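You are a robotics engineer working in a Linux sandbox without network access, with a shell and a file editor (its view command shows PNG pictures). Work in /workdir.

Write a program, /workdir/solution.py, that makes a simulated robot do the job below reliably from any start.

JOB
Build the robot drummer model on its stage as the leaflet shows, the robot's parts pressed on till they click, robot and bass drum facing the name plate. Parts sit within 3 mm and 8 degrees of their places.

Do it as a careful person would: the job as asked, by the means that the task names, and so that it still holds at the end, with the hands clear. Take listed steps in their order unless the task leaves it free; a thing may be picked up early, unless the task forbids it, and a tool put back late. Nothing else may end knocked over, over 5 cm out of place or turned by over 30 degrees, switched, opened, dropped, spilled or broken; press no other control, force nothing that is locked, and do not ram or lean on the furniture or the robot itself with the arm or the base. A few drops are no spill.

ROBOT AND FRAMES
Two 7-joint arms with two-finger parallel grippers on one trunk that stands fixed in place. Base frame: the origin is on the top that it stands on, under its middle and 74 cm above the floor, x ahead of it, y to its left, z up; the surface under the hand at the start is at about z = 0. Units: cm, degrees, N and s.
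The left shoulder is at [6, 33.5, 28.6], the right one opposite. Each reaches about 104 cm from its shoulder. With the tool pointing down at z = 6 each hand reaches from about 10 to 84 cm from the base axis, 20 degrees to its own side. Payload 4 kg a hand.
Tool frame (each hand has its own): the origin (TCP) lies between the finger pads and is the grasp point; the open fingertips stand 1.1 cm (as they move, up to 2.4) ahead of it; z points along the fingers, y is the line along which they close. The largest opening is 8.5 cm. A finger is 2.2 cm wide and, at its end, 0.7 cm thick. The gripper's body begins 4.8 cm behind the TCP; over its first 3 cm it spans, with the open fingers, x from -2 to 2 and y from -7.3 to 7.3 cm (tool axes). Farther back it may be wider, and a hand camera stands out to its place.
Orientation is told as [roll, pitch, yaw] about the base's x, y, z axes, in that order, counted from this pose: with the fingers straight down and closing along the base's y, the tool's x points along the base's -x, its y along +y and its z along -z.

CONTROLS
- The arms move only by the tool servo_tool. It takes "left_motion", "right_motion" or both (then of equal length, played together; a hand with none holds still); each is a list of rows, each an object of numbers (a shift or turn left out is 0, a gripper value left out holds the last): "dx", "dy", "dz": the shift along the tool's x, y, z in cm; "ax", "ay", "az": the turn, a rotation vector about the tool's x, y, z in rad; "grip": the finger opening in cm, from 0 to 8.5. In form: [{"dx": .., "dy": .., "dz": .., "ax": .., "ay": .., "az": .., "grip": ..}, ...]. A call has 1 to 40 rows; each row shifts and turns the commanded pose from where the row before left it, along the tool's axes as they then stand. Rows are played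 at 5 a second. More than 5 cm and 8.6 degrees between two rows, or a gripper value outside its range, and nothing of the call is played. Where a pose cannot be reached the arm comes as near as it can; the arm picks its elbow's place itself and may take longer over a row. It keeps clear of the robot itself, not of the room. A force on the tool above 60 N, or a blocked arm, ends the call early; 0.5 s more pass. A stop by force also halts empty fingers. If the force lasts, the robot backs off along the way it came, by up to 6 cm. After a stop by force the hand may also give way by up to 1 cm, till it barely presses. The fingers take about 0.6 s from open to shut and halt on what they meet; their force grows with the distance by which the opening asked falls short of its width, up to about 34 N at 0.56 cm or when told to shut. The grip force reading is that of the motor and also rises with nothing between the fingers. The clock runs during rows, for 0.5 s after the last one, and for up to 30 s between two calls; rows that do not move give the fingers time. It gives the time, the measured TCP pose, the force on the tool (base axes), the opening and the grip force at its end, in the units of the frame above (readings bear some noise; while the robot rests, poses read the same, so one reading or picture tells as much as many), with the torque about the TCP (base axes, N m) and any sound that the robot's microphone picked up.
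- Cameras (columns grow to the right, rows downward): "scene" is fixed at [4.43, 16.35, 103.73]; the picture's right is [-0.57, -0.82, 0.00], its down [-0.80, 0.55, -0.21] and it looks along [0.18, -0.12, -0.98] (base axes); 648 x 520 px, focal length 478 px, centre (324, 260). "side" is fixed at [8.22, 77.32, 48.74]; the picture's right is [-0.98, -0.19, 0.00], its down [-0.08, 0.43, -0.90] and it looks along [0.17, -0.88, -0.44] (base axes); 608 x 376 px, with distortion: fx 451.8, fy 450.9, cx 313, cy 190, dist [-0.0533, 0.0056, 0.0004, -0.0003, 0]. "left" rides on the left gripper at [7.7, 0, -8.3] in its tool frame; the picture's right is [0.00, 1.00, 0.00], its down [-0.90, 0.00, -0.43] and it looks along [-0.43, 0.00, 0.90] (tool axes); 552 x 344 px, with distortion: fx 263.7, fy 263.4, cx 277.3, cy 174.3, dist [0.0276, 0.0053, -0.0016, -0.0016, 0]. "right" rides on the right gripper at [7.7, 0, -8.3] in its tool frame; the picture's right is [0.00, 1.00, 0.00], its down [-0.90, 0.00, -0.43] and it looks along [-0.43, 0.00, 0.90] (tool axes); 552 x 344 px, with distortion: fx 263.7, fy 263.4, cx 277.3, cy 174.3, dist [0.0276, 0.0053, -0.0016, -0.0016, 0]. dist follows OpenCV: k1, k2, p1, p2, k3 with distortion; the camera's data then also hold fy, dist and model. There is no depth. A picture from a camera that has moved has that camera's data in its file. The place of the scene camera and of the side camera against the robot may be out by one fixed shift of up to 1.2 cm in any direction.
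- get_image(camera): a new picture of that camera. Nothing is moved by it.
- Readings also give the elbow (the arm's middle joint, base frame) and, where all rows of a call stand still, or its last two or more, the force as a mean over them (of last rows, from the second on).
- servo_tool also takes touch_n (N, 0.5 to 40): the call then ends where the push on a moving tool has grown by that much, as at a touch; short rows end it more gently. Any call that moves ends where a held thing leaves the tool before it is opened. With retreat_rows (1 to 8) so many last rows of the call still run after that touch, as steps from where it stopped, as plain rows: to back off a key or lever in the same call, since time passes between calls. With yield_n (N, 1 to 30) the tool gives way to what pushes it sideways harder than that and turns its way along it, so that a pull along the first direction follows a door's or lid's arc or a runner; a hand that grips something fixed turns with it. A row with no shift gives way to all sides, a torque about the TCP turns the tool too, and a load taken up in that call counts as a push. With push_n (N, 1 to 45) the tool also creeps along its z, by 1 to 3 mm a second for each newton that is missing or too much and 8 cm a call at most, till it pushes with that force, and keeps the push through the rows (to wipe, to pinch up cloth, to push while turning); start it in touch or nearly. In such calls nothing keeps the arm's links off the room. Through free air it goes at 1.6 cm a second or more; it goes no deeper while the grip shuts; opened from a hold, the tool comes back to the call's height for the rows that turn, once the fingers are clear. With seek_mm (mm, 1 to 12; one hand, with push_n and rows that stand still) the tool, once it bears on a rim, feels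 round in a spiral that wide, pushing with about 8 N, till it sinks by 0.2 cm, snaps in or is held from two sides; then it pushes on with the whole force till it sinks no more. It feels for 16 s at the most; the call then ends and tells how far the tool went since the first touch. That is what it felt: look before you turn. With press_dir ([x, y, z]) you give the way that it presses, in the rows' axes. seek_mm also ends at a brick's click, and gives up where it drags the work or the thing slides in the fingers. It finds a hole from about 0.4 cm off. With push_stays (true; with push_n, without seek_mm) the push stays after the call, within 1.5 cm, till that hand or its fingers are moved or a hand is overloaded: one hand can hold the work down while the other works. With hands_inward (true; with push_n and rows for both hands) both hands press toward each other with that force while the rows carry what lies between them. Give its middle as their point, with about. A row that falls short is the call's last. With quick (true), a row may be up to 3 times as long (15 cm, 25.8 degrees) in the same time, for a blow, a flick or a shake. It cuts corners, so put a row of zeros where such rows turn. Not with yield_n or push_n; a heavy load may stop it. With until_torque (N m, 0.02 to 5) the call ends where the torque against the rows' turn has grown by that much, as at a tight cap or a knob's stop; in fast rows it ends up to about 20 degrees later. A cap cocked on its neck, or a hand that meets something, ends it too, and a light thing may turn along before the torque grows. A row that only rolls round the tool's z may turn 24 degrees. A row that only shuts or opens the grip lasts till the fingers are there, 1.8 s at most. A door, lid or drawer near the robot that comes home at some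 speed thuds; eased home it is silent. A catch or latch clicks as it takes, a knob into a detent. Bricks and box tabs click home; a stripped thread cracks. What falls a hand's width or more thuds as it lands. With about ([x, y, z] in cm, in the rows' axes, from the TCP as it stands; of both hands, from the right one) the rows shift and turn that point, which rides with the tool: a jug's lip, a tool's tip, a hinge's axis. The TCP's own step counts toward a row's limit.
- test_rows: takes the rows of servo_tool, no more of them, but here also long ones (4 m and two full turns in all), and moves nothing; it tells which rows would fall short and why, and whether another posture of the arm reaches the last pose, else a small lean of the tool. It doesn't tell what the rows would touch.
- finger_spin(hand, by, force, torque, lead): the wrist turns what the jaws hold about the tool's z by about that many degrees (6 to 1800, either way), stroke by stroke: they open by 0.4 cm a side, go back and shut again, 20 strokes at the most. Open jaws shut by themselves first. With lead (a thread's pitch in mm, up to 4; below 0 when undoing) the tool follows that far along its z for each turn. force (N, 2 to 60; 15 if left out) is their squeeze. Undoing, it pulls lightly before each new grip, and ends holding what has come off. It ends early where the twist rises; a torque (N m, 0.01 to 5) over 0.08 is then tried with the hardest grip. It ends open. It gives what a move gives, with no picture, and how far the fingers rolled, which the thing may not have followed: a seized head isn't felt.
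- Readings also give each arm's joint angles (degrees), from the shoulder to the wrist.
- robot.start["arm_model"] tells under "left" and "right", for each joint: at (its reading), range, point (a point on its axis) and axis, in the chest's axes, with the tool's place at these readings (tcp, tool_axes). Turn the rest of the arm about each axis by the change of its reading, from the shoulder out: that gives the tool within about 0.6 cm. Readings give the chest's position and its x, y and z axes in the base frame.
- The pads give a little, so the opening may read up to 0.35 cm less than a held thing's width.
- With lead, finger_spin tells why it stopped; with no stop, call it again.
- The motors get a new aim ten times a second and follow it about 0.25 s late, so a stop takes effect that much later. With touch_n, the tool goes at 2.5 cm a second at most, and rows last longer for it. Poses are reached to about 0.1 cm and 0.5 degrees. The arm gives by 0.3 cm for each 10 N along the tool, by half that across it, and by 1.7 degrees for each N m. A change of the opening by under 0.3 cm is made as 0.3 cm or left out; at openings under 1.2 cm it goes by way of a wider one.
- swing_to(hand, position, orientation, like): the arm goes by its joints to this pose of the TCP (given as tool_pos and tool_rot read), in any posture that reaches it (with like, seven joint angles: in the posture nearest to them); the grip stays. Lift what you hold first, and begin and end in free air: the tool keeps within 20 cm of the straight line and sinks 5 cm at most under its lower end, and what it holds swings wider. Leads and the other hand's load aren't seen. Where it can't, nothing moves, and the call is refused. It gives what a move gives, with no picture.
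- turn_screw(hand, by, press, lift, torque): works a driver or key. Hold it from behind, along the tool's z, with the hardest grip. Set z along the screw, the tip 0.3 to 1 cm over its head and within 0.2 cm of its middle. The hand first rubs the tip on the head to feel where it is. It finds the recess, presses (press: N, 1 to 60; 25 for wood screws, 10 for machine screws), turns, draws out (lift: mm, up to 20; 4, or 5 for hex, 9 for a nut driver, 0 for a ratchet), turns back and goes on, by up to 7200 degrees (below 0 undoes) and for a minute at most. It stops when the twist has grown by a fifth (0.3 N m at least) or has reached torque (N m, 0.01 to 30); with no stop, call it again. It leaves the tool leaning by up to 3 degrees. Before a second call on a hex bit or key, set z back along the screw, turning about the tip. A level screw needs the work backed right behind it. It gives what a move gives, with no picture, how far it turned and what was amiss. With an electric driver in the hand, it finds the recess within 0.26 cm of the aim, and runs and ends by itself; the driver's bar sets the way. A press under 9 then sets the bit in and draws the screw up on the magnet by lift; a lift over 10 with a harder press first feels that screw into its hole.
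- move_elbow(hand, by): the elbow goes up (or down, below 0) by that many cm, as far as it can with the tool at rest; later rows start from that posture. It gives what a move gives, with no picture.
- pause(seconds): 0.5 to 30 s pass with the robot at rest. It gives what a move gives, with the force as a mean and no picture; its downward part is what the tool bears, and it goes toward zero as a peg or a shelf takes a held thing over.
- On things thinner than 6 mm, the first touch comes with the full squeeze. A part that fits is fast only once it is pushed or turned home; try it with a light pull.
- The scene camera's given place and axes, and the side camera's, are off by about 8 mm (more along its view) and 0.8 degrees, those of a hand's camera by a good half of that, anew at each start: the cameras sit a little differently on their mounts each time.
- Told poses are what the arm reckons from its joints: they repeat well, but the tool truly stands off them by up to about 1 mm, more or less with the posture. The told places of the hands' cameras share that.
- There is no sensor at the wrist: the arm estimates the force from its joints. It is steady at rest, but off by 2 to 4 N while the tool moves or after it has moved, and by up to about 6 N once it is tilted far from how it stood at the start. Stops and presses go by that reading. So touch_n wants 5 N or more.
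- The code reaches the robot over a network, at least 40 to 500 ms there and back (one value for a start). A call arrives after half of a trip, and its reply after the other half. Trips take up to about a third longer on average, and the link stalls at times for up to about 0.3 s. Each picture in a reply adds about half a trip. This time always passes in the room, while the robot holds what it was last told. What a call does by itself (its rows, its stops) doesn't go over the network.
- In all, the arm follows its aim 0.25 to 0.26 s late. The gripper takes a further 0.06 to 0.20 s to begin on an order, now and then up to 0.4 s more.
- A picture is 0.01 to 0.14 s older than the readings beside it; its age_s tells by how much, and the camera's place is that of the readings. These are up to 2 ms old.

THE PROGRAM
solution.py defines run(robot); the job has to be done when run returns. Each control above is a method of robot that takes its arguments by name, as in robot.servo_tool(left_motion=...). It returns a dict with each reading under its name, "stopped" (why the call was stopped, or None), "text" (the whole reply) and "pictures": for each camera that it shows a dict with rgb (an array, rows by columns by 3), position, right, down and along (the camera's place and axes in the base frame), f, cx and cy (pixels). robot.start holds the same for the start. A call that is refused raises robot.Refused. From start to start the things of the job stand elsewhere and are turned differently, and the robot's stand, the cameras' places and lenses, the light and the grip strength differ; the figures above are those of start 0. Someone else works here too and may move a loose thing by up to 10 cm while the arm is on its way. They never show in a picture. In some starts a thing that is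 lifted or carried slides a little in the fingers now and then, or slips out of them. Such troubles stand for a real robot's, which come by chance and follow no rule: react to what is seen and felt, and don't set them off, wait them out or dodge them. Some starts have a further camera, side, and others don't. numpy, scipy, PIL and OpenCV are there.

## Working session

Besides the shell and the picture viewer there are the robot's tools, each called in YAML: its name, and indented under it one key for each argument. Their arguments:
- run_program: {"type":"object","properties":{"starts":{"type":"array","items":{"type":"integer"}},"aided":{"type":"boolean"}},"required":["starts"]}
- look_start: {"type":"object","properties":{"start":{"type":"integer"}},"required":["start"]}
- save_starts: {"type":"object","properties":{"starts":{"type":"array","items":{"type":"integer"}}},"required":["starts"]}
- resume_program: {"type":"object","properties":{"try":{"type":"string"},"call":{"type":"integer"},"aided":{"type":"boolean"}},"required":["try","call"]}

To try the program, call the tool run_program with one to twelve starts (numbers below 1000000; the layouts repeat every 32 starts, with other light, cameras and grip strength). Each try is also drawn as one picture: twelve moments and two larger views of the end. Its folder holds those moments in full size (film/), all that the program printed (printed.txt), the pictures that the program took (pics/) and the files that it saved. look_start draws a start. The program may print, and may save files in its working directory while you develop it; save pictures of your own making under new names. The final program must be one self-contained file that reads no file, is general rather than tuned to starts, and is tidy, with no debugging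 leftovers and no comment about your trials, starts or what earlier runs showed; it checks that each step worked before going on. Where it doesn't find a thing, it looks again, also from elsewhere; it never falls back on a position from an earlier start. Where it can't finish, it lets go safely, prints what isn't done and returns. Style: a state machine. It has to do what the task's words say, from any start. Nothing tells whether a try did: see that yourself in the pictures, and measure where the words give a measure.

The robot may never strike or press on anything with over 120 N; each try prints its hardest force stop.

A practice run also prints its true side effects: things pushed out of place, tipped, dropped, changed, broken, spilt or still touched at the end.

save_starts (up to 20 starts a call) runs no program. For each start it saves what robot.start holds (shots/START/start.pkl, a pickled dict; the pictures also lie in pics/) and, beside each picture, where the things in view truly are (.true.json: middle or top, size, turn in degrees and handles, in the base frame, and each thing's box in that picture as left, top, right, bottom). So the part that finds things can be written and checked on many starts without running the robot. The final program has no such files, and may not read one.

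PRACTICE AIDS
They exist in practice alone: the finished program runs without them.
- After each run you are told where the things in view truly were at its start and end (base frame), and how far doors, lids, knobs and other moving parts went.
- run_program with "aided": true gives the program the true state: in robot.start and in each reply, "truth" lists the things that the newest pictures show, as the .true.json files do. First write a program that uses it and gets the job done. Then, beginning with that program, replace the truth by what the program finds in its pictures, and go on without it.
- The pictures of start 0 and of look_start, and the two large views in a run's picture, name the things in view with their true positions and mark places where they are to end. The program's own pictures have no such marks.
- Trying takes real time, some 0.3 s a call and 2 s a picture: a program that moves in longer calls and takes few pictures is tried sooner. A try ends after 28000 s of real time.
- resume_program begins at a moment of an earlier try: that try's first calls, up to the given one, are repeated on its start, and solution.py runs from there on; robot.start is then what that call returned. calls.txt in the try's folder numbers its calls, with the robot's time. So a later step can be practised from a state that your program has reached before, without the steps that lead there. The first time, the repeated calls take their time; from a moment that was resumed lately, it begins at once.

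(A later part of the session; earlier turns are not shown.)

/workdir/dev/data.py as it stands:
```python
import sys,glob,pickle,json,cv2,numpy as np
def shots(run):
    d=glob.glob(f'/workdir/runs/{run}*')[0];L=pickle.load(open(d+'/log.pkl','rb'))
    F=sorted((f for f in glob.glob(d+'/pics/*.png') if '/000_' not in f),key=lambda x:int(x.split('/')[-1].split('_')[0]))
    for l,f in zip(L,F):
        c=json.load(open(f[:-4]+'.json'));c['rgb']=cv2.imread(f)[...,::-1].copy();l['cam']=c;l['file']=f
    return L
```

```bash
cd /workdir; cat dev/src/30_vision.py dev/src/35_search.py
```

```text
# ------------------------------------------------------------------------------------------- pictures

# Per colour class: log red/green, log blue/green and log brightness against the board, and their spreads.
PALETTE = np.array([[-0.45, -0.25, 0.0, 0.09, 0.06, 0.4],
                    [0.2, -0.25, 0.1, 0.07, 0.07, 0.3],
                    [-0.5, 0.25, 0.0, 0.2, 0.1, 0.45],
                    [0.95, -0.05, -0.3, 0.3, 0.12, 0.45],
                    [0.28, -0.9, 0.3, 0.12, 0.35, 0.45],
                    [0.04, -0.12, 0.7, 0.04, 0.05, 0.2],
                    [0.0, -0.01, 0.3, 0.05, 0.05, 0.35],
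                    [0.0, 0.0, -0.7, 0.09, 0.08, 0.35]])
# How often a piece of each colour shows as each class.
SHOWS_AS = np.vstack([0.84 * np.eye(8) + 0.02, [0.14, 0.06, 0.02, 0.03, 0.02, 0.15, 0.43, 0.15]])
CONTRASTS = np.float32([[0.2, 1, -0.5], [0.25, -1, -0.5], [0.15, 0, 1]])


def camera_pose(data):
    return pose(data['position'], Rotation.from_matrix(np.array([data['right'], data['down'], data['along']]).T).as_matrix())


def tones(rgb):
    logs = np.log(np.float32(rgb) + 10)
    return np.stack([logs[..., 0] - logs[..., 1], logs[..., 2] - logs[..., 1], np.log(np.float32(rgb).mean(-1) + 10)], -1)


class Picture:
    """A picture from a hand camera, freed of distortion, with the grippers that may hide things in it."""

    def __init__(self, hand, data, screens):
        self.hand, self.screens = hand, screens
        self.told = camera_pose(data)
        self.focal, self.middle = data['f'], np.array([data['cx'], data['cy']])
        self.size = np.array(data['rgb'].shape[1::-1])
        lens = np.array([[data['f'], 0, data['cx']], [0, data.get('fy', data['f']), data['cy']], [0, 0, 1]])
        ideal = np.array([[data['f'], 0, data['cx']], [0, data['f'], data['cy']], [0, 0, 1]])
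        maps = cv2.initUndistortRectifyMap(lens, np.array(data.get('dist', [0.0] * 5)), None, ideal, self.size, cv2.CV_32FC1)
        self.rgb = cv2.remap(np.uint8(data['rgb']), *maps, cv2.INTER_CUBIC, borderMode=cv2.BORDER_REPLICATE)

    @property
    def camera(self):
        return self.told @ self.hand.mount

    def project(self, points, camera=None):
        """Pixels of the points, and whether they are in the picture."""
        camera = self.camera if camera is None else camera
        local = (points - camera[:3, 3]) @ camera[:3, :3]
        pixels = self.focal * local[..., :2] / np.maximum(local[..., 2:], 0.1) + self.middle
        return pixels, (local[..., 2] > 3) & ((pixels > 6) & (pixels < self.size - 7)).all(-1)

    def classes(self):
        """The chance of each colour class at each pixel, in 255ths. The board, if in view, sets the white balance."""
        tone = tones(cv2.GaussianBlur(self.rgb, (3, 3), 0.6))
        board = tone[(np.abs(tone[..., :2] - PALETTE[GREEN, :2]) < (0.2, 0.15)).all(-1)]
        if len(board) > 8000:
            self.hand.tint = np.median(board[:, :2], 0) - PALETTE[GREEN, :2]
        tone -= np.float32([*self.hand.tint, np.median((board if len(board) > 3000 else tone)[..., 2])])
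        misfit = np.stack([((tone - row[:3]) ** 2) @ row[3:] ** -2 for row in np.float32(PALETTE)], -1)
        odds = (1 + misfit / 6) ** -4.5 / np.float32(PALETTE[:, 3:].prod(1))
        return np.uint8(255 * odds / odds.sum(-1, keepdims=True) + 0.5)


def blocked(origin, points, solids, margin=0.1):
    """Which of the points are hidden from the origin by any of the solids (shape, pose)."""
    hidden = np.zeros(len(points), bool)
    reach, rays = length(points - origin), unit(points - origin)
    for shape, frame in solids:
        towards = carry(frame, shape.centre[None])[0] - origin
        along = rays @ towards
        near = ~hidden & (towards @ towards - along ** 2 < shape.radius ** 2) & (along - shape.radius < reach)
        if near.any():
            hits = shape.hits(carry(inverse(frame), origin[None]), rays[near] @ frame[:3, :3], margin).min(0)
            hidden[near] = hits < reach[near] - 0.3 - 3 * margin
    return hidden


def outline(picture, camera, shape, frame, solids):
    """Points on the visible edges of a shape: places, outward normals, their pieces and the colours beside them."""
    eye = carry(inverse(frame), camera[None, :3, 3])[0]
    points, tangents, owners = [], [], []
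    for index, piece in enumerate(shape.pieces):
        heights = piece.planes @ np.r_[eye, 1]
        if heights.max() < 0.5:
            continue
        local = (piece.points - eye) @ axes(-piece.planes[heights.argmax(), :3], (0.6, 0.64, 0.48))
        ring = piece.points[cv2.convexHull(np.float32(local[:, :2] / local[:, 2:]), returnPoints=False)[:, 0]]
        sides = np.roll(ring, -1, 0) - ring
        sight = ring + sides / 2 - eye
        spans = length(np.cross(sides, sight)) / length(sight) ** 2 * picture.focal
        ends = np.cumsum(spans)
        marks = np.arange(1.3, ends[-1], max(2.5, ends[-1] / 240))
        side = np.searchsorted(ends, marks)
        points.append(ring[side] + sides[side] * (1 - (ends[side] - marks) / spans[side])[:, None])
        tangents.append(sides[side])
        owners.append(np.full(len(side), index))
    points, tangents, owners = (np.concatenate(values) for values in (points, tangents, owners))
    keep = picture.project(carry(frame, points), camera)[1]
    points, tangents, owners = points[keep], tangents[keep], owners[keep]
    reach, rays = length(points - eye), unit(points - eye)
    normals = unit(np.cross(tangents, rays))
    front, beside = (shape.hits(eye, rays + pixels / picture.focal * normals) for pixels in (0, 1.5))
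    front[owners, np.arange(len(owners))] = beside[owners, np.arange(len(owners))] = np.inf
    outside = np.where(np.isfinite(beside.min(0)), shape.colours[beside.argmin(0)], -1)
    keep = (front.min(0) > reach - 0.06) & (shape.colours[owners] != outside)
    points, normals = carry(frame, points), normals @ frame[:3, :3].T
    keep[keep] = ~blocked(camera[:3, 3], points[keep], solids)
    return points[keep], normals[keep], owners[keep], outside[keep]


def find_edges(picture, pixels, normals, inside, outside, reach):
    """Searches along each normal for the edge between the two colours: offsets in pixels, and their weights."""
    steps = np.arange(-reach - 3, reach + 3.1, 0.5)
    grid = np.float32(pixels[:, None] + steps[:, None] * normals[:, None])
    profile = cv2.remap(np.float32(picture.rgb), grid, None, cv2.INTER_CUBIC, borderMode=cv2.BORDER_REPLICATE) @ CONTRASTS
    slope = length(ndimage.gaussian_filter1d(profile, 1.3, axis=1, order=1)) * 2
    column, row = np.clip(np.int32(grid + 0.5), 0, picture.size - 1).transpose(2, 0, 1)
    inner = SHOWS_AS[inside]
    outer = np.where(outside[:, None] < 0, (1 - inner) / 7, SHOWS_AS[outside])
    belongs = np.einsum('isk,ik->is', picture.classes[row, column] / 255, inner / (inner + outer))
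    fall = ndimage.correlate1d(belongs, np.array([1, 1, 2, 2, 1, 0, -1, -2, -2, -1, -1]) / 7, axis=1)
    peak = (slope >= np.roll(slope, 1, 1)) & (slope > np.roll(slope, -1, 1)) & (np.abs(steps) <= reach)
    merit = peak * slope / (slope + 6) * np.maximum(0.12 + fall, 0.01)
    best = np.clip((merit / (1 + (steps / reach) ** 2)).argmax(1), 1, len(steps) - 2)
    each = np.arange(len(best))
    before, at, after = (slope[each, best + k] for k in (-1, 0, 1))
    offsets = steps[best] + 0.25 * np.clip((before - after) / (before - 2 * at + after - 1e-6), -1, 1)
    return offsets, np.minimum(merit[each, best] * 2.5, 1)


class Guess:
    """A frame that the pictures are to settle, with how far (cm, degrees) it may be from its first pose."""

    def __init__(self, first, shifts, turns, parent=None):
        self.parent = parent
        self.first = inverse(parent.pose) @ first if parent else first
        self.spread = np.r_[np.ones(3) * shifts, np.ones(3) * np.radians(turns)]
        self.change = EYE

    @property
    def pose(self):
        return (self.parent.pose if self.parent else EYE) @ self.first @ self.change


def settle(models, pictures, solids, reaches=(6, 4, 3, 2), mounts=None):
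    """Moves the guesses till the edges of the models (shape, guess, offset) lie on those in the pictures.

    Each picture's camera may give a little, and with mounts (a guess for each hand) the cameras' mounts too.
    Returns, for each model and picture, the share of edge points that were found and their number.
    """
    wobbles = [Guess(EYE, 0.06, 0.12) for _ in pictures]
    guesses = [guess for _, guess, _ in models] + wobbles + list((mounts or {}).values())
    columns = {guess: slice(6 * i, 6 * i + 6) for i, guess in enumerate(guesses)}
    firmness = np.concatenate([guess.spread for guess in guesses]) ** -2.0
    found, counts = np.zeros((2, len(models), len(pictures)))

    def lever(frame, points, pulls):
        pulls = pulls @ frame[:3, :3]
        return np.c_[pulls, np.cross(carry(inverse(frame), points), pulls)]

    for reach in reaches:
        rows, gaps, weights = [np.zeros((0, len(firmness)))], [[]], [[]]
        placed = [(shape, guess.pose @ offset) for shape, guess, offset in models]
        for (m, (shape, guess, _)), (p, picture) in itertools.product(enumerate(models), enumerate(pictures)):
            camera = picture.camera @ (mounts[picture.hand].pose if mounts else EYE) @ wobbles[p].pose
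            others = [*solids, *picture.screens, *placed[:m], *placed[m + 1:]]
            points, normals, owners, outside = outline(picture, camera, *placed[m], others)
            found[m, p], counts[m, p] = 0, len(points)
            if not len(points):
                continue
            flat = (normals @ camera[:3, :3])[:, :2]
            pixels = picture.project(points, camera)[0]
            offsets, weight = find_edges(picture, pixels, unit(flat), shape.colours[owners], outside, reach)
            pulls = normals * (picture.focal / ((points - camera[:3, 3]) @ camera[:3, 2]) / length(flat))[:, None]
            row = np.zeros((len(points), len(firmness)))
            for moved in filter(None, (guess, guess.parent)):
                row[:, columns[moved]] = lever(moved.pose, points, pulls)
            for moved in filter(None, (wobbles[p], mounts and mounts[picture.hand])):
                row[:, columns[moved]] = -lever(camera, points, pulls)
            rows.append(row), gaps.append(offsets), weights.append(weight)
            found[m, p] = np.mean(weight * (np.abs(offsets) < 1.2))
        rows, gaps, weights = np.vstack(rows), np.concatenate(gaps), np.concatenate(weights)
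        changes = np.concatenate([to_motion(guess.change) for guess in guesses])
        step, scale = np.zeros(len(firmness)), reach
        for _ in range(4):
            weighted = rows.T * weights / (1 + ((gaps - rows @ step) / scale) ** 2)
            step = np.linalg.solve(weighted @ rows + np.diag(firmness), weighted @ gaps - firmness * changes)
            scale = max(scale / 2, reach / 4)
        for guess, span in columns.items():
            guess.change = guess.change @ from_motion(step[span])
    return found, counts


# --------------------------------------------------------------------------------------------- search


class Sight:
    """A picture set against the known solids: how far it sees, and how much each pixel speaks for each colour."""

    def __init__(self, picture, solids):
        self.picture, camera, size = picture, picture.camera, tuple(picture.size)
        self.eye = camera[:3, 3]
        self.lens = np.c_[np.diag([picture.focal] * 2 + [0])[:, :2], (*picture.middle + 0.5, 1)] @ inverse(camera)[:3]
        coarse = cv2.resize(picture.classes, None, fx=0.25, fy=0.25, interpolation=cv2.INTER_AREA)
        rows, columns = np.mgrid[:coarse.shape[0], :coarse.shape[1]] * 4 + 1.5
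        rays = np.c_[(np.c_[columns.ravel(), rows.ravel()] - picture.middle) / picture.focal, np.ones(rows.size)] @ camera[:3, :3].T
        depth, known = np.full(len(rays), 500.0), np.zeros((len(rays), 8))
        for shape, frame in (*picture.screens, *solids):
            towards = carry(frame, shape.centre[None])[0] - self.eye
            near = np.flatnonzero(length(np.cross(rays, towards)) < (shape.radius + 0.2) * length(rays))
            hits = shape.hits(carry(inverse(frame), self.eye[None]), rays[near] @ frame[:3, :3])
            nearest = hits.min(0) < depth[near]
            depth[near[nearest]], known[near[nearest]] = hits.min(0)[nearest], SHOWS_AS[shape.colours[hits.argmin(0)[nearest]]]
        ground = ndimage.gaussian_filter(np.float32(coarse), (10, 10, 0))
        ground[..., [BLUE, RED, YELLOW]] = 0
        ground = 0.84 * ground / (ground.sum(-1, keepdims=True) + 1) + 0.02
        ground = np.maximum(ground, ndimage.maximum_filter(known.reshape(ground.shape), (3, 3, 1)))
        classes = np.float32(picture.classes)
        usual = np.einsum('ijk,ijk->ij', classes, cv2.resize(np.float32(ground), size))
        self.evidence = np.int8(30 * np.log(classes @ np.float32(SHOWS_AS.T) / usual[..., None])).reshape(-1, 9)
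        self.depth = np.float16(cv2.resize(ndimage.minimum_filter(depth.reshape(rows.shape), 2), size, interpolation=0)).ravel()

    def lookup(self, frames, points):
        """The pixel of each point at each pose, and whether it is in sight."""
        width, height = self.picture.size.tolist()
        u, v, depth = np.moveaxis(np.float32(self.lens @ frames) @ np.float32(np.c_[points, np.ones(len(points))].T), -2, 0)
        scale = 1 / np.maximum(depth, 1)
        u, v = np.int32(u * scale), np.int32(v * scale)
        seen = (depth > 3) & (u > 0) & (u < width) & (v > 0) & (v < height)
        pixels = (v * width + u) * seen
        return pixels, seen & (depth < self.depth[pixels] + np.float32(0.6))


def likeness(shape, frames, sights, count=260):
    """The evidence for the shape at each pose, and the area of it that is in sight (cm2 as seen from 20 cm)."""
    points, colours = shape.skin[0][:count], shape.colours[shape.skin[2][:count]]
    total, area = np.zeros((2, len(frames)))
    for sight in sights:
        towards = np.einsum('ij,ijk->ik', sight.eye - frames[:, :3, 3], frames[:, :3, :3]) - shape.centre
        pixels, seen = sight.lookup(frames, points)
        weights = shape.exposure[(towards @ SIGHT_LINES.T).argmax(1), :count] * seen
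        nearness = (20 / np.maximum(length(towards), 12)) ** 2 * 260 / count
        total += nearness * (weights * sight.evidence[pixels, colours]).sum(1) / 30
        area += nearness * weights.sum(1)
    return total, area


def climb(score, frames, pivot, spread, random, rounds=7, tries=20):
    """Improves each pose by ever smaller random moves about a pivot in its frame. Returns them, the best first."""
    for shrink in 0.72 ** np.arange(rounds):
        moves = random.normal(size=(len(frames), tries, 6)) * shrink * np.r_[spread[:3], np.radians(spread[3:])]
        moves *= random.random(moves.shape) < 0.6
        moves[:, 0] = 0
        trials = frames[:, None] @ pose(pivot) @ from_motion(moves) @ pose(-np.array(pivot))
        scores = score(trials.reshape(-1, 4, 4)).reshape(len(frames), tries)
        frames, scores = trials[np.arange(len(frames)), scores.argmax(1)], scores.max(1)
    return frames[np.argsort(-scores)], -np.sort(-scores)


def find_sheet(sights, colour, x, y, plane, starts, random):
    """Slides a rectangle of one colour, given in a plane of its frame, to where the pictures show it.

    Returns its pose and how well the colours inside and just outside it agree, from -1 to 1.
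    """
    grid = random.uniform((x[0] - 3, y[0] - 3, 0), (x[1] + 3, y[1] + 3, 0), (500, 3))
    signs = np.where((grid[:, 0] > x[0]) & (grid[:, 0] < x[1]) & (grid[:, 1] > y[0]) & (grid[:, 1] < y[1]), 1, -1)
    points = carry(plane, grid)

    def score(frames):
        total = views = 0
        for sight in sights:
            pixels, seen = sight.lookup(frames, points)
            total = total + (sight.picture.classes.reshape(-1, 8)[pixels, colour] / np.float32(128) - 1) * seen
            views = views + seen
        return total / (views + 0.3) @ signs / len(signs)

    starts = starts[np.argsort(-score(starts))[:5]]
    frames, scores = climb(score, starts, (0, 0, 0), (2.5, 2.5, 0, 0, 0, 6), random, rounds=9, tries=14)
    return frames[0], scores[0]


def blobs(sights, keys, solids):
    """For each key, a tuple of colours: the places that show those colours from all sides, the surest first."""
    grid = np.moveaxis(np.mgrid[6:64:0.55, -54:54:0.55, 0.55:10:0.55], 0, -1)
    points = grid.reshape(-1, 3)
    total, views = np.zeros((len(keys), len(points)), np.float32), np.zeros(len(points), np.float32)
    for sight in sights:
        pixels, seen = sight.lookup(EYE, points)
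        views += seen
        for row, key in zip(total, keys):
            row += sight.evidence[:, key].max(1)[pixels] * seen
    found = {}
    for row, key in zip(total / 30 / (views + 1), keys):
        hot = np.flatnonzero((row > 0.7) & (views > 1))
        for shape, frame in solids:
            hot = hot[shape.distance(carry(inverse(frame), points[hot])) > 0.35]
        solid = np.zeros_like(row)
        solid[hot] = row[hot]
        hot = hot[np.argsort(-(ndimage.uniform_filter(solid.reshape(grid.shape[:3]), 3).ravel() + solid)[hot])]
        found[key] = []
        while len(hot) and len(found[key]) < 14:
            found[key].append(points[hot[0]])
            hot = hot[length(points[hot, :2] - points[hot[0], :2]) > 3]
    return found
```

```bash
cd /workdir; cat dev/src/40_motion.py dev/src/50_scene.py
```

```text
# ----------------------------------------------------------------------------------------------- arms

TOOL_DOWN = np.diag([-1.0, 1.0, -1.0])
JOINT_SIGNS = {'left': (-1, 1, 1, 1, 1, 1, 1), 'right': (1, 1, -1, 1, -1, 1, -1)}
JOINT_LOW = np.array([-120, -45, -90, 25, -150, 14, -164])
JOINT_HIGH = np.array([120, 110, 90, 141, 150, 111, 164])
LINK_RADIUS = 4.8


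def glide(start, end, long_way=False):
    """Poses one row apart along the straight line to the end; the tool may roll round the long way."""
    lean = unit(np.cross(start[:3, 2], end[:3, 2])) * np.radians(angle(start[:3, 2], end[:3, 2]))
    rest = (spin(lean) @ start[:3, :3]).T @ end[:3, :3]
    roll = np.arctan2(rest[1, 0], rest[0, 0])
    roll -= long_way * np.copysign(2 * np.pi, roll)
    way = end[:3, 3] - start[:3, 3]
    rows = int(max(length(way) / 3.5, np.degrees(np.hypot(length(lean), roll)) / 8)) + 1
    shares = np.arange(1, rows + 1)[:, None] / rows
    return pose(start[:3, 3] + shares * way, spin(shares * lean) @ start[:3, :3] @ spin(shares * roll * Z))


class Hand:
    """One arm: its geometry, its readings and its moves."""

    def __init__(self, cell, name):
        self.cell, self.name = cell, name
        model = cell.robot.start['arm_model'][name]
        points = np.array([*model['point'], model['tcp']]) + cell.robot.start['chest position']
        self.shoulder = np.array([*points[0, :2], points[1, 2]])
        self.upper_arm, self.forearm, self.wrist = length(points[[3, 5, 7]] - points[[1, 3, 5]])
        self.side = np.sign(self.shoulder[1])
        self.aim = self.tool
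        self.camera = inverse(self.tool) @ camera_pose(cell.robot.start['pictures'][name])
        self.mount = EYE
        self.tint = np.zeros(2)
        self.load = None
        self.hold = EYE

    def read(self, key):
        return np.array(self.cell.reading[f'{self.name}_{key}'], float)

    @property
    def tool(self):
        return pose(self.read('tool_pos'), Rotation.from_euler('xyz', self.read('tool_rot'), True).as_matrix() @ TOOL_DOWN)

    @property
    def width(self):
        return float(self.read('width'))

    @property
    def other(self):
        return next(hand for hand in self.cell.hands if hand is not self)

    def posture(self, tools):
        """Joint angles with the elbow up, and the elbow's place, for a stack of tool poses."""
        reach = tools[:, :3, 3] - self.wrist * tools[:, :3, 2] - self.shoulder
        span = length(reach)
        a, b = self.upper_arm, self.forearm
        heading = np.arctan2(reach[:, 1], reach[:, 0])
        lift = np.arccos(reach[:, 2] / span) - np.arccos(np.clip((a * a + span ** 2 - b * b) / (2 * a * span), -1, 1))
        bend = np.arccos(np.clip((span ** 2 - a * a - b * b) / (2 * a * b), -1, 1))
        plane = spin(heading[:, None] * Z)
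        m = np.swapaxes(plane @ spin((lift + bend)[:, None] * Y), 1, 2) @ tools[:, :3, :3] * (-1, -1, 1)
        joints = np.c_[heading, lift, 0 * lift, bend, np.arctan2(m[:, 1, 2], m[:, 0, 2]),
                       np.arccos(np.clip(m[:, 2, 2], -1, 1)), np.arctan2(m[:, 2, 1], -m[:, 2, 0])]
        return np.degrees(joints), self.shoulder + a * (plane @ spin(lift[:, None] * Y))[:, :, 2]

    def leeway(self, tools):
        """Degrees that are left to the nearest joint limit; below zero where a pose is out of reach."""
        joints = self.posture(tools)[0]
        return np.minimum(joints - JOINT_LOW, JOINT_HIGH - joints).min(1)

    def effort(self, tools):
        """Roughly how many seconds it takes to get to each pose."""
        joints = self.posture(np.concatenate([self.aim[None], tools]))[0]
        return np.abs(joints[1:] - joints[0]).max(1) / 40 + length(tools[:, :3, 3] - self.aim[:3, 3]) / 20

    def links(self, tools):
        """Centres of the balls that stand for the arm's links."""
        elbows = self.posture(tools)[1]
        wrists, flanges = (tools[:, :3, 3] - back * tools[:, :3, 2] for back in (self.wrist, 18))
        lines = ((self.shoulder + 0.3 * (elbows - self.shoulder), elbows, 6), (elbows, wrists, 7), (wrists, flanges, 3))
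        return np.concatenate([np.linspace(a, b, count, axis=1) for a, b, count in lines], 1)

    def picture(self):
        data = self.cell.robot.get_image(camera=self.name)['pictures'][self.name]
        other = self.other
        wrist, flange = carry(other.tool, -np.outer((self.wrist, 15), Z))
        joints = (other.shoulder, other.read('elbow'), wrist, flange)
        arm = Shape(*(rod(GREY, a, b, LINK_RADIUS) for a, b in zip(joints, joints[1:])))
        return Picture(self, data, [(gripper(self.width), self.tool), (gripper(other.width), other.tool), (arm, EYE)])

    def servo(self, path, grip=None, still=0, **options):
        """Plays the poses as rows and keeps track of the commanded pose. Returns why it stopped, if it did."""
        path = np.array([self.aim, *path])
        motions = to_motion(inverse(path[:-1]) @ path[1:]).tolist() if len(path) > 1 else []
        rows = [dict(zip(('dx', 'dy', 'dz', 'ax', 'ay', 'az'), motion)) for motion in motions]
        rows += [{} for _ in range(still)]
        if grip is not None:
            rows[0]['grip'] = float(np.clip(grip, 0, OPEN))
        stopped = self.cell.call('servo_tool', **{f'{self.name}_motion': rows}, **options)
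        astray = to_motion(inverse(path[-1]) @ self.tool)
        lost_track = stopped or 'push_n' in options or length(astray[:3]) > 0.5 or length(astray[3:]) > 0.03
        self.aim = self.tool if lost_track else path[-1]
        return stopped

    def grip(self, width):
        self.servo([], grip=width, still=1)

    def slide(self, end, step=1.5, **options):
        """A short, straight and slow move."""
        motion = to_motion(inverse(self.aim) @ end)
        rows = int(max(length(motion[:3]) / step, length(motion[3:]) / 0.07)) + 1
        return self.servo(self.aim @ from_motion(np.arange(1, rows + 1)[:, None] / rows * motion), **options)

    def swing(self, tool):
        """Goes by the joints to a pose in the elbow-up posture."""
        orientation = Rotation.from_matrix(tool[:3, :3] @ TOOL_DOWN).as_euler('xyz', True)
        like = self.posture(tool[None])[0][0] * JOINT_SIGNS[self.name]
        try:
            stopped = self.cell.call('swing_to', hand=self.name, position=tool[:3, 3].tolist(),
                                     orientation=orientation.tolist(), like=like.tolist())
        except self.cell.robot.Refused:
            return False
        self.aim = self.tool
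        return not stopped

    def raise_elbow(self):
        """Brings the arm back to the posture that the plans count on."""
        joints, elbow = (values[0] for values in self.posture(self.aim[None]))
        if length(self.read('elbow') - elbow) > 9:
            self.cell.call('move_elbow', hand=self.name, by=float(elbow[2] - self.read('elbow')[2]) + 1)
            self.aim = self.tool
        if np.abs(self.read('joint angles') * JOINT_SIGNS[self.name] - joints).max() > 75 and self.aim[2, 3] > 13:
            self.swing(self.aim)

    def travel(self, path, grip=None):
        """Follows a planned path in legs, mending the posture between them."""
        legs = np.array_split(path, int(np.ceil(len(path) / 20)))
        for leg in legs:
            for attempt in range(3):
                stopped = self.servo(leg, grip=grip, still=2 * (leg is legs[-1]))
                if stopped and any(word in stopped for word in ('force', 'blocked', 'left the')):
                    raise Setback(f'the {self.name} arm was stopped: {stopped}')
                self.raise_elbow()
                astray = length(leg[:, :3, 3] - self.aim[:3, 3]) + 20 * length(to_motion(inverse(self.aim) @ leg)[:, 3:])
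                if astray[-1] < 1.5:
                    break
                ahead = leg[min(astray.argmin() + 1, len(leg) - 1):]
                leg = np.concatenate([glide(self.aim, ahead[0]), ahead[1:]])[:38]
            else:
                raise Setback(f'the {self.name} arm fell short of its path')


class Cell:
    """The robot, what is known of the things around it, and paths that keep clear of them."""

    def __init__(self, robot):
        self.robot, self.reading = robot, robot.start
        self.hands = [Hand(self, 'left'), Hand(self, 'right')]
        self.things = []
        self.sounds = ''
        self.random = np.random.default_rng(0)

    def call(self, control, **arguments):
        self.reading = getattr(self.robot, control)(**arguments)
        self.sounds += str(self.reading.get('heard') or '')
        for hand in self.hands:
            if hand.load:
                hand.load.pose = hand.tool @ hand.hold
        return self.reading['stopped']

    def solids(self, skip=()):
        return [(thing.shape, thing.pose) for thing in self.things if thing.pose is not None and thing not in skip]

    def clearance(self, hand, tools, width, load=None, skip=()):
        """The least room between a hand with its arm and the things, at each tool pose. load is a shape and its hold."""
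        room = np.full(len(tools), -np.inf)
        alive = np.flatnonzero(hand.leeway(tools) > -4)
        room[alive] = np.inf
        for thing in self.things:
            alive = alive[room[alive] > -0.5]
            if thing.pose is None or thing in skip or not len(alive):
                continue
            gaps = [gap_between(gripper(width), tools[alive], thing.shape, thing.pose)]
            if load:
                gaps.append(gap_between(load[0], tools[alive] @ load[1], thing.shape, thing.pose))
            room[alive] = np.minimum(room[alive], np.min(gaps, 0) - thing.berth)
        alive = alive[room[alive] > -0.5]
        if len(alive):
            links = hand.links(tools[alive])
            for thing in self.things:
                if thing.pose is not None and thing not in skip:
                    gaps = thing.shape.distance(carry(inverse(thing.pose), links)).min(1) - LINK_RADIUS - thing.berth
                    room[alive] = np.minimum(room[alive], gaps)
        return room

    @staticmethod
    def elbow_room(hand, tools, width, other_tool):
        """The least room between the two arms at each tool pose of one of them."""
        links, other_links = hand.links(tools), hand.other.links(other_tool[None])[0]
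        mine, theirs = gripper(width), gripper(hand.other.width)
        return np.min([length(links[:, :, None] - other_links).min((1, 2)) - 2 * LINK_RADIUS - 2,
                       mine.distance(carry(inverse(tools), other_links)).min(1) - LINK_RADIUS - 1,
                       theirs.distance(carry(inverse(other_tool), links)).min(1) - LINK_RADIUS - 1,
                       theirs.gap(mine, inverse(other_tool) @ tools)], 0)

    def detours(self, hand, start, end):
        """Lists of poses to pass through, the plainest first."""
        def raised(tool, height):
            return shift(z=max(height - tool[2, 3], 0)) @ tool

        if length(end[:3, 3] - start[:3, 3]) < 10:
            yield []
        for height in (16, 20, 24):
            yield [raised(start, height), raised(end, height)]
        for _ in range(150):
            height = self.random.uniform(12, 26)
            place = (self.random.uniform(22, 44), hand.side * self.random.uniform(-5, 40), height + 2)
            direction = self.random.dirichlet((0.5, 0.5, 0.5)) @ (-Z, start[:3, 2], end[:3, 2])
            via = pose(place, axes(direction, self.random.normal(size=3)))
            back = shift(z=-self.random.choice([0, 6]))
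            yield [start @ back, raised(start @ back, height), via, raised(end @ back, height), end @ back]

    def path(self, hand, end, width, mind_other=True):
        """Poses that lead the hand to the end without touching anything, or None."""
        def room(tools):
            gaps = self.clearance(hand, tools, width, hand.load and (hand.load.shape, hand.hold), [hand.load])
            return np.minimum(gaps, self.elbow_room(hand, tools, width, hand.other.aim)) if mind_other else gaps

        start = hand.aim
        start_room, end_room = room(np.array([start, end]))
        if end_room < 0:
            return None
        least_leeway = min(hand.leeway(start[None])[0] - 1, 0)
        for detour in self.detours(hand, start, end):
            path = start[None]
            for stop in [*detour, end]:
                if np.allclose(stop, path[-1], atol=1e-3):
                    continue
                legs = [glide(path[-1], stop, long_way) for long_way in (False, True)]
                legs = [leg for leg in legs if hand.leeway(leg).min() > least_leeway]
                if not legs:
                    break
                path = np.concatenate([path, legs[0]])
            else:
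                wanted = [have + 0.1 * np.maximum(length(path[:, :3, 3] - tool[:3, 3]) - 6, 0)
                          for have, tool in ((start_room, start), (end_room, end))]
                if (room(path) >= np.minimum(1.7, np.min(wanted, 0)) - 0.2).all():
                    return path[1:] if len(path) > 1 else path
        return None

    def make_way(self, hand, tools):
        """Parks the other hand, as near by as will do, clear of this hand at all these tool poses."""
        other = hand.other
        if self.elbow_room(hand, tools, OPEN, other.aim).min() > 1.8:
            return
        places = np.array(list(itertools.product((24, 32, 40), other.side * np.array([14, 26, 38, 50, 62]), [24])))
        parks = (pose(places, TOOL_DOWN)[:, None] @ turn(Z, np.array([10, 90, 170, 260]))).reshape(-1, 4, 4)
        parks = parks[(self.clearance(other, parks, OPEN) > 2) & (other.leeway(parks) > 3)]
        room = np.array([self.elbow_room(hand, tools[::-2], OPEN, park).min() for park in parks])
        for index in np.argsort(other.effort(parks) - 5 * np.minimum(room, 5))[:6]:
            path = self.path(other, parks[index], other.width)
            if path is not None:
                return other.travel(path)
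        raise NoWay(f'the {other.name} hand cannot make way')

    def go(self, hand, end, width=None, move_other=True):
        """Takes a hand through free air, and first gets the other hand out of the way if it has to."""
        widest = hand.width if width is None else max(width, hand.width)
        if move_other and not hand.other.load:
            path = self.path(hand, end, widest, mind_other=False)
            if path is not None:
                self.make_way(hand, path)
        path = self.path(hand, end, widest)
        if path is None:
            raise NoWay(f'no way for the {hand.name} hand')
        hand.travel(path, width)

    def look(self, hands, target, azimuth, elevation=45, distance=18, skip=()):
        """A picture of the target, from as near to the given bearing as one of the hands can get, or None."""
        grid = np.array(list(itertools.product((0, -20, 20, -45, 45), (0, 12, 25, 40), (0, 4, 9), range(0, 360, 45))))
        grid = grid[grid[:, 1] + elevation < 90]
        lines = (turn(Z, azimuth + grid[:, 0]) @ turn(Y, -elevation - grid[:, 1]))[:, :3, 0]
        cameras = pose(target + (distance + grid[:, 2:3]) * lines, axes(-lines, np.cross(lines, Z))) @ turn(Z, grid[:, 3])
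        costs = np.abs(grid[:, :3]) @ (0.06, 0.1, 0.3)
        costs += 4 * blocked(target, cameras[:, :3, 3], self.solids(skip))
        choices = []
        for hand in hands:
            tools = cameras @ inverse(hand.camera)
            cost = costs + 0.5 * hand.effort(tools) + (angle(tools[:, :3, 2], -Z) / 50) ** 2
            order = np.argsort(cost)
            order = order[hand.leeway(tools[order]) > 6][:150]
            order = order[self.clearance(hand, tools[order], OPEN) > 1.5]
            choices += [(cost[index], hand, tools[index]) for index in order[:3]]
        for _, hand, tool in sorted(choices, key=lambda choice: choice[0]):
            with contextlib.suppress(NoWay):
                self.go(hand, tool, OPEN)
                return hand.picture()
        return None


# ---------------------------------------------------------------------------------------------- scene

CUBE_TURNS = pose(rotation=Rotation.create_group('O').as_matrix())


class Scene:
    """Finds the stage, the parts and the room's fittings, and keeps their poses up to date."""

    def __init__(self, cell):
        self.cell, self.random = cell, cell.random
        self.stage = Thing('stage', STAGE)
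        self.parts = kit(self.stage)
        self.board = Thing('board', BOARD, berth=0)
        self.leaflet = Thing('leaflet', LEAFLET, berth=0.4)
        self.furniture = Thing('furniture', FURNITURE, berth=0.5)
        self.trunk = Thing('trunk', TRUNK, EYE, berth=0.5)
        unseen = Shape(block(GREY, (0, 70), (-70, 70), (0, 12.5)), block(GREY, (0, 34), (-36, 36), (-9, 0), place=shift(46) @ turn(Y, -54)))
        self.unseen = Thing('what has not been seen yet', unseen, EYE)
        cell.things += [self.board, self.unseen, self.stage, self.leaflet, self.furniture, self.trunk, *self.parts]

    def sights(self, pictures, skip=()):
        solids = self.cell.solids([self.board, self.furniture, self.unseen, *skip])
        return [Sight(picture, solids) for picture in pictures]

    def tour(self):
        """Pictures of the whole table from all sides, each hand taking its own half."""
        pictures = []
        for hand in self.cell.hands[::-1]:
            for x, y, azimuth, elevation, distance in ((35, 2, 180, 55, 29), (35, 2, 90, 45, 32), (32, 30, 170, 60, 28),
                                                       (30, 30, 80, 62, 29), (19, 27, 0, 58, 29), (38, 31, -80, 55, 29),
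                                                       (18, 6, 10, 58, 29), (35, 0, -60, 70, 27), (45, 15, 150, 62, 28)):
                target = np.array([x, hand.side * y, 2])
                pictures.append(self.cell.look([hand], target, hand.side * azimuth, elevation, distance, [self.unseen]))
        return [picture for picture in pictures if picture]
```

```bash
cd /workdir; cat dev/dv.py dev/rec.py dev/fake.py dev/fake_run.py; cat /tmp/exp4.py
```

```text
import sys,time; sys.path[:0]=['/workdir','/workdir/dev']
import glob,re,types,pickle
import numpy as np,cv2
np.set_printoptions(precision=2,suppress=True,linewidth=170)
S=types.ModuleType('S');exec(compile(''.join(open(f).read() for f in sorted(glob.glob('/workdir/dev/src/[0-9]*.py'))),'/workdir/tmp/lib.py','exec'),S.__dict__)
open('/workdir/tmp/lib.py','w').write(''.join(open(f).read() for f in sorted(glob.glob('/workdir/dev/src/[0-9]*.py'))))
from data import shots
from mont import mont
from truth import truth
class H:
    def __init__(s,n): s.name=n;s.mount=np.eye(4)
def pics(run):
    hands={n:H(n) for n in ('left','right')};L=shots(run)
    for l in L:
        l['pic']=S.Picture(hands[l['hand']],l['cam'],[(S.gripper(l['widths'][n]),l['tools'][n]) for n in hands])
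    return L,hands
COL=[(0,255,0),(0,128,255),(255,255,0),(255,0,255),(0,0,255),(0,255,255),(255,255,255),(0,255,0),(0,100,255)]
def draw(pic,placed,centre=None,size=110,scale=4,solids=(),rot=True):
    cam=pic.camera
    if centre is None: centre=pic.project(S.carry(placed[0][1],placed[0][0].centre[None]))[0][0]
    M=np.array([[scale,0,scale*(size/2-centre[0])],[0,scale,scale*(size/2-centre[1])]],float)
    im=cv2.warpAffine((255*(pic.rgb[...,::-1]/255.)**.8).astype(np.uint8),M,(int(size*scale),int(size*scale)),flags=cv2.INTER_CUBIC)
    for i,(sh,fr) in enumerate(placed):
        P,N,a,b=S.outline(pic,cam,sh,fr,[*solids,*pic.screens,*placed[:i],*placed[i+1:]])
        if not len(P): continue
        uv=pic.project(P)[0]@M[:,:2].T+M[:,2]
        for q,c in zip(uv,sh.colours[a]): cv2.circle(im,(int(q[0]*16),int(q[1]*16)),16,COL[c],-1,cv2.LINE_AA,4)
    return cv2.rotate(im,cv2.ROTATE_180) if rot else im
def calibrate(L,hands,T0,shape,reaches=(14,10,7,5,3,2,2)):
    g=S.Guess(T0,(1,1,.01),(.02,.02,3));m={h:S.Guess(S.EYE,.6,.6) for h in hands.values()}
    P=[l['pic'] for l in L]
    f,c=S.settle([(shape,g,S.EYE)],P,[],reaches,m)
    for h in m: h.mount=h.mount@m[h].pose
    return g.pose,f
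def mo(T):
    v=S.to_motion(T);return np.r_[v[:3],np.degrees(v[3:])]

def oldpics(run,hands):
    import json
    out=[]
    for f in sorted(glob.glob(f'/workdir/runs/{run}*/pics/*.png')):
        n=f[:-4].split('_')[-1]
        if n not in hands or '/000_' in f: continue
        c=json.load(open(f[:-4]+'.json'));c['rgb']=cv2.imread(f)[...,::-1].copy()
        cam=S.pose((7.7,0,-8.3),S.axes((-.4304,0,.9026),(0,1,0)))
        out.append(dict(pic=S.Picture(hands[n],c,[(S.gripper(8.5),S.camera_pose(c)@S.inverse(cam))]),file=f,n=f.split('/')[-1][:3]))
    return out
def true_pose(t,shape):
    return S.pose(t['centre'])@S.turn(S.Z,t['yaw'])@S.pose(-shape.centre*(1,1,0)-(0,0,t['size'][2]/2))
def fitdims(src,call,groups,rounds=(4,3,2,2,2),sig=.15,fixed=()):
    """groups: (pictures, Guess, solids). src: function source."""
    lits=[];
    for li,line in enumerate(src.split('\n')):
        for m in re.finditer(r'(?<![\w.])\d+\.\d+',line): lits.append((li,m.start(),m.end(),float(m.group())))
    keys=sorted({(l[0],l[3]) for l in lits if l[3] not in fixed and '#fix' not in src.split('\n')[l[0]]});x0=np.array([k[1] for k in keys]);x=x0.copy()
    def text(x,fmt='%.5f'):
        L=src.split('\n')
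        for li,a,b,v in lits[::-1]:
            if (li,v) in keys: L[li]=L[li][:a]+fmt%x[keys.index((li,v))]+L[li][b:]
        return '\n'.join(L)
    def build(x):
        ns=dict(S.__dict__);exec(text(x),ns);return eval(call,ns)
    for reach in rounds:
        sh=build(x);D=[(build(x+d),build(x-d)) for d in np.eye(len(x))*.004]
        n=len(x)+6*len(groups);A=[];b=[];W=[]
        for gi,(P,g,sol) in enumerate(groups):
            S.settle([(sh,g,S.EYE)],P,sol,(reach+1,reach))
            for p in P:
                cam=p.camera;pts,nor,own,out=S.outline(p,cam,sh,g.pose,[*sol,*p.screens])
                if not len(pts): continue
                flat=(nor@cam[:3,:3])[:,:2];o,w=S.find_edges(p,p.project(pts)[0],S.unit(flat),sh.colours[own],out,reach)
                pull=nor*(p.focal/((pts-cam[:3,3])@cam[:3,2])/S.length(flat))[:,None]@g.pose[:3,:3];loc=S.carry(S.inverse(g.pose),pts)
                J=np.zeros((len(pts),n));J[:,len(x)+6*gi:len(x)+6*gi+6]=np.c_[pull,np.cross(loc,pull)]
                for k in np.unique(own):
                    m=own==k;V=sh.pieces[k].points;dn=S.length(loc[m][:,None]-V);sup=pull[m]@V.T;sup=(sup-sup.max(1,keepdims=True))/S.length(pull[m])[:,None]
                    ww=np.exp(sup/.01)/(dn+.02);ww/=ww.sum(1,keepdims=True)
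                    for j,(a,c) in enumerate(D):
                        dV=(a.pieces[k].points-c.pieces[k].points)/.008
                        if np.abs(dV).max()>1e-3: J[m,j]=((ww@dV)*pull[m]).sum(1)
                A.append(J);b.append(o);W.append(w)
        A=np.vstack(A);b=np.concatenate(b);W=np.concatenate(W)
        fi=np.r_[np.full(len(x),sig),np.concatenate([g.spread for _,g,_ in groups])]**-2.;c0=np.r_[x-x0,np.concatenate([S.to_motion(g.change) for _,g,_ in groups])];st=np.zeros(n)
        for sc in (reach,reach/2,reach/3,reach/3):
            wt=A.T*W/(1+((b-A@st)/sc)**2);Hs=wt@A+np.diag(fi);st=np.linalg.solve(Hs,wt@b-fi*c0)
        x=x+st[:len(x)]
        for gi,(_,g,_) in enumerate(groups): g.change=g.change@S.from_motion(st[len(x)+6*gi:][:6])
    print(text(x,'%.2f'),'\n  med res %.2f'%np.median(np.abs(b)))
    return build(x)
def source(name,f='/workdir/dev/src/21_parts.py'):
    s=open(f).read();a=s.index(f'def {name}(');return s[a:s.index('\n\n\n',a)]
_R={}
def run13(n):
    if n not in _R:
        L,h=pics(f'013_start{n}');M=pickle.load(open('/workdir/tmp/mounts.pkl','rb'))[f'013_start{n}']
        for k in h: h[k].mount=M[k]
        _R[n]=(L,h)
    return _R[n]
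def part_groups(n,name,idx,held,shape,yaw_fix=0,round_=False):
    """on-table group and held group"""
    L,h=run13(n)
    def tp(l,near=None):
        ts=[t for t in l['truth'] if t['name']==name]
        if not ts: return None
        cam=l['pic'].camera
        t=min(ts,key=lambda t:S.angle(S.unit(np.array(t['centre'])-cam[:3,3]),cam[:3,2]))
        return S.pose(t['centre'])@S.turn(S.Z,t['yaw']+yaw_fix)@S.pose(-shape.centre*(1,1,0)-(0,0,t['size'][2]/2)),t
    G=[]
    T,t=tp(L[idx[0]]);G.append(([L[i]['pic'] for i in idx],S.Guess(T,(.3,.3,.15),(.5,.5,.1 if round_ else 5)),[]))
    if held:
        T,t2=tp(L[held[0]]) or tp(L[held[1]]);G.append(([L[i]['pic'] for i in held],S.Guess(T,(.3,.3,.2),(3,3,.1 if round_ else 5)),[]))
    return G
def show(G,shape,out='/workdir/tmp/a.png',size=110,scale=3.4,cols=4):
    mont([draw(p,[(shape,g.pose)],size=size,scale=scale*1.,rot=False) for P,g,_ in G for p in P],out,cols)
def wire(pic,placed,scale=1.5,gamma=.6):
    im=cv2.resize(pic.rgb[...,::-1].copy(),None,fx=scale,fy=scale,interpolation=cv2.INTER_CUBIC)
    im=(255*(im/255.)**gamma).astype(np.uint8)
    for sh,fr in placed:
      for p in sh.pieces:
        P=S.carry(fr,p.points);loc=(P-pic.camera[:3,3])@pic.camera[:3,2]
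        if loc.min()<2: continue
        uv=pic.project(P)[0]*scale
        cv2.polylines(im,[cv2.convexHull(np.int32(uv))],True,(0,255,0),1,cv2.LINE_AA)
    return im
def replies(run):
    d=glob.glob(f'/workdir/runs/{run}')[0];out=[]
    with open(d+'/replies.pkl','rb') as f:
        while True:
            try: out.append(pickle.load(f))
            except EOFError: break
    return out
def decode(r):
    if isinstance(r,dict):
        r=dict(r);r['pictures']={c:{**p,'rgb':cv2.imdecode(p['rgb'],1)} for c,p in r['pictures'].items()}
    return r
class Replay:
    class Refused(Exception): pass
    class End(BaseException): pass
    def __init__(s,run,stop=None,start=0):
        s.R=replies(run);s.start=decode(s.R[0][2]);s.i=start;s.stop=stop or len(s.R)
    def __getattr__(s,name):
        def call(**k):
            s.i+=1
            if s.i>=min(s.stop,len(s.R)): raise s.End()
            n,_,r=s.R[s.i]
            if n!=name: raise s.End(f'diverged at {s.i}: {n} vs {name}')
            if isinstance(r,str): raise s.Refused(r)
            return decode(r)
        return call
def all_pictures(run,upto=None):
    """cell and the pictures of a run, without replaying the program"""
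    rp=Replay(run);cell=S.Cell(rp);P=[]
    for i,(n,k,r) in enumerate(rp.R):
        if n=='get_image':
            rp.i=i-1;p=[h for h in cell.hands if h.name==k['camera']][0].picture();p.n=i;p.truth=r.get('truth');p.clock=cell.reading['clock'];P.append(p)
            if upto and len(P)>=upto: break
        elif isinstance(r,dict): cell.reading=r
    return cell,P


# ---- dev only: records the robot's replies for offline replay
import pickle, time
class Recorder:
    def __init__(s, robot):
        s.robot=robot; s.start=robot.start; s.Refused=robot.Refused; s.f=open('replies.pkl','wb'); s.dump('start',{},robot.start,True); s.n=0
    def dump(s,name,k,r,keep):
        if isinstance(r,dict):
            r=dict(r);r['pictures']={c:{**p,'rgb':cv2.imencode('.png',np.uint8(p['rgb']))[1]} for c,p in (r.get('pictures') or {}).items() if keep}
        pickle.dump((name,k,r),s.f);s.f.flush()
    def __getattr__(s,name):
        def call(**k):
            s.n+=1
            try: r=getattr(s.robot,name)(**k)
            except s.Refused as e: s.dump(name,k,str(e),False);raise
            s.dump(name,k,r,name=='get_image');return r
        return call
# kinematic stand-in for the robot, for catching programming errors offline
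import pickle,numpy as np,sys
sys.path.insert(0,'/workdir/dev')
from truth import truth
from scipy.spatial.transform import Rotation as Rot
class Fake:
    class Refused(Exception): pass
    def __init__(s,n,S):
        s.start=pickle.load(open(f'/workdir/shots/{n}/start.pkl','rb'));s.start['truth']=truth(n);s.r=dict(s.start);s.S=S;s.calls=0
        s.cell=S.Cell(s);s.T={h.name:h.tool for h in s.cell.hands}
    def put(s):
        s.calls+=1;s.r=dict(s.r)
        for h in s.cell.hands:
            T=s.T[h.name];q,e=h.posture(T[None]);n=h.name
            s.r.update({n+'_tool_pos':T[:3,3].tolist(),n+'_tool_rot':Rot.from_matrix(T[:3,:3]@s.S.TOOL_DOWN).as_euler('xyz',True).tolist(),n+'_elbow':e[0].tolist(),n+'_joint angles':(q[0]*s.S.JOINT_SIGNS[n]).tolist()})
        return s.r
    def servo_tool(s,left_motion=None,right_motion=None,**k):
        for n,m in (('left',left_motion),('right',right_motion)):
            if m:
                assert 1<=len(m)<=40
                for r in m:
                    v=np.array([r.get(k,0) for k in ('dx','dy','dz','ax','ay','az')],float);assert np.linalg.norm(v[:3])<=5 and np.linalg.norm(v[3:])<=.15,v
                    s.T[n]=s.T[n]@s.S.from_motion(v)
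                    if 'grip' in r: s.r[n+'_width']=r['grip']
                s.r['clock']+=.2*len(m)+.9
        return s.put()
    def move_elbow(s,**k): return s.put()
    def swing_to(s,**k): return s.put()
    def get_image(s,camera): return dict(truth=s.start['truth'],pictures=s.start['pictures'])
import sys,os;sys.path[:0]=['/workdir','/workdir/dev']
import solution as S, numpy as np
from fake import Fake
np.set_printoptions(precision=1,suppress=True,linewidth=170)
os.chdir('/tmp');f=Fake(int(sys.argv[1]),S)
og=f.get_image
def gi(camera):
    T=f.T[camera];print(camera,T[:3,3],T[:3,2],f.r['clock']);return og(camera)
f.get_image=gi
S.run(f)
def run(robot):
    robot=Recorder(robot);cell=Cell(robot);sc=Scene(cell);L,R=cell.hands
    sc.furniture.pose=shift(34.3,-2.5)
    for h in (R,L):
        cell.look([h],np.array([30,30*h.side,2]),180,60,28)
    for h in (R,L):
        rng=np.random.default_rng(1)
        T=pose(rng.uniform((20,-35,22),(52,35,50),(60000,3)),Rotation.random(60000,random_state=1).as_matrix())
        T=T[h.leeway(T)>4];C=T@h.camera
        for tg in ((38,48*-h.side,68),(45,25*-h.side,68),(50,35*h.side,66)):
            a=angle(unit(np.array(tg)-C[:,:3,3]),C[:,:3,2]);k=np.argsort(a)[:4000];k=k[cell.clearance(h,T[k],8.5)>2];print(a[k[:3]])
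            for t in T[k][:4]:
                try: cell.go(h,t);h.picture();break
                except NoWay as e: print(e)
        cell.look([h],np.array([30,30*h.side,2]),180,60,28)
```

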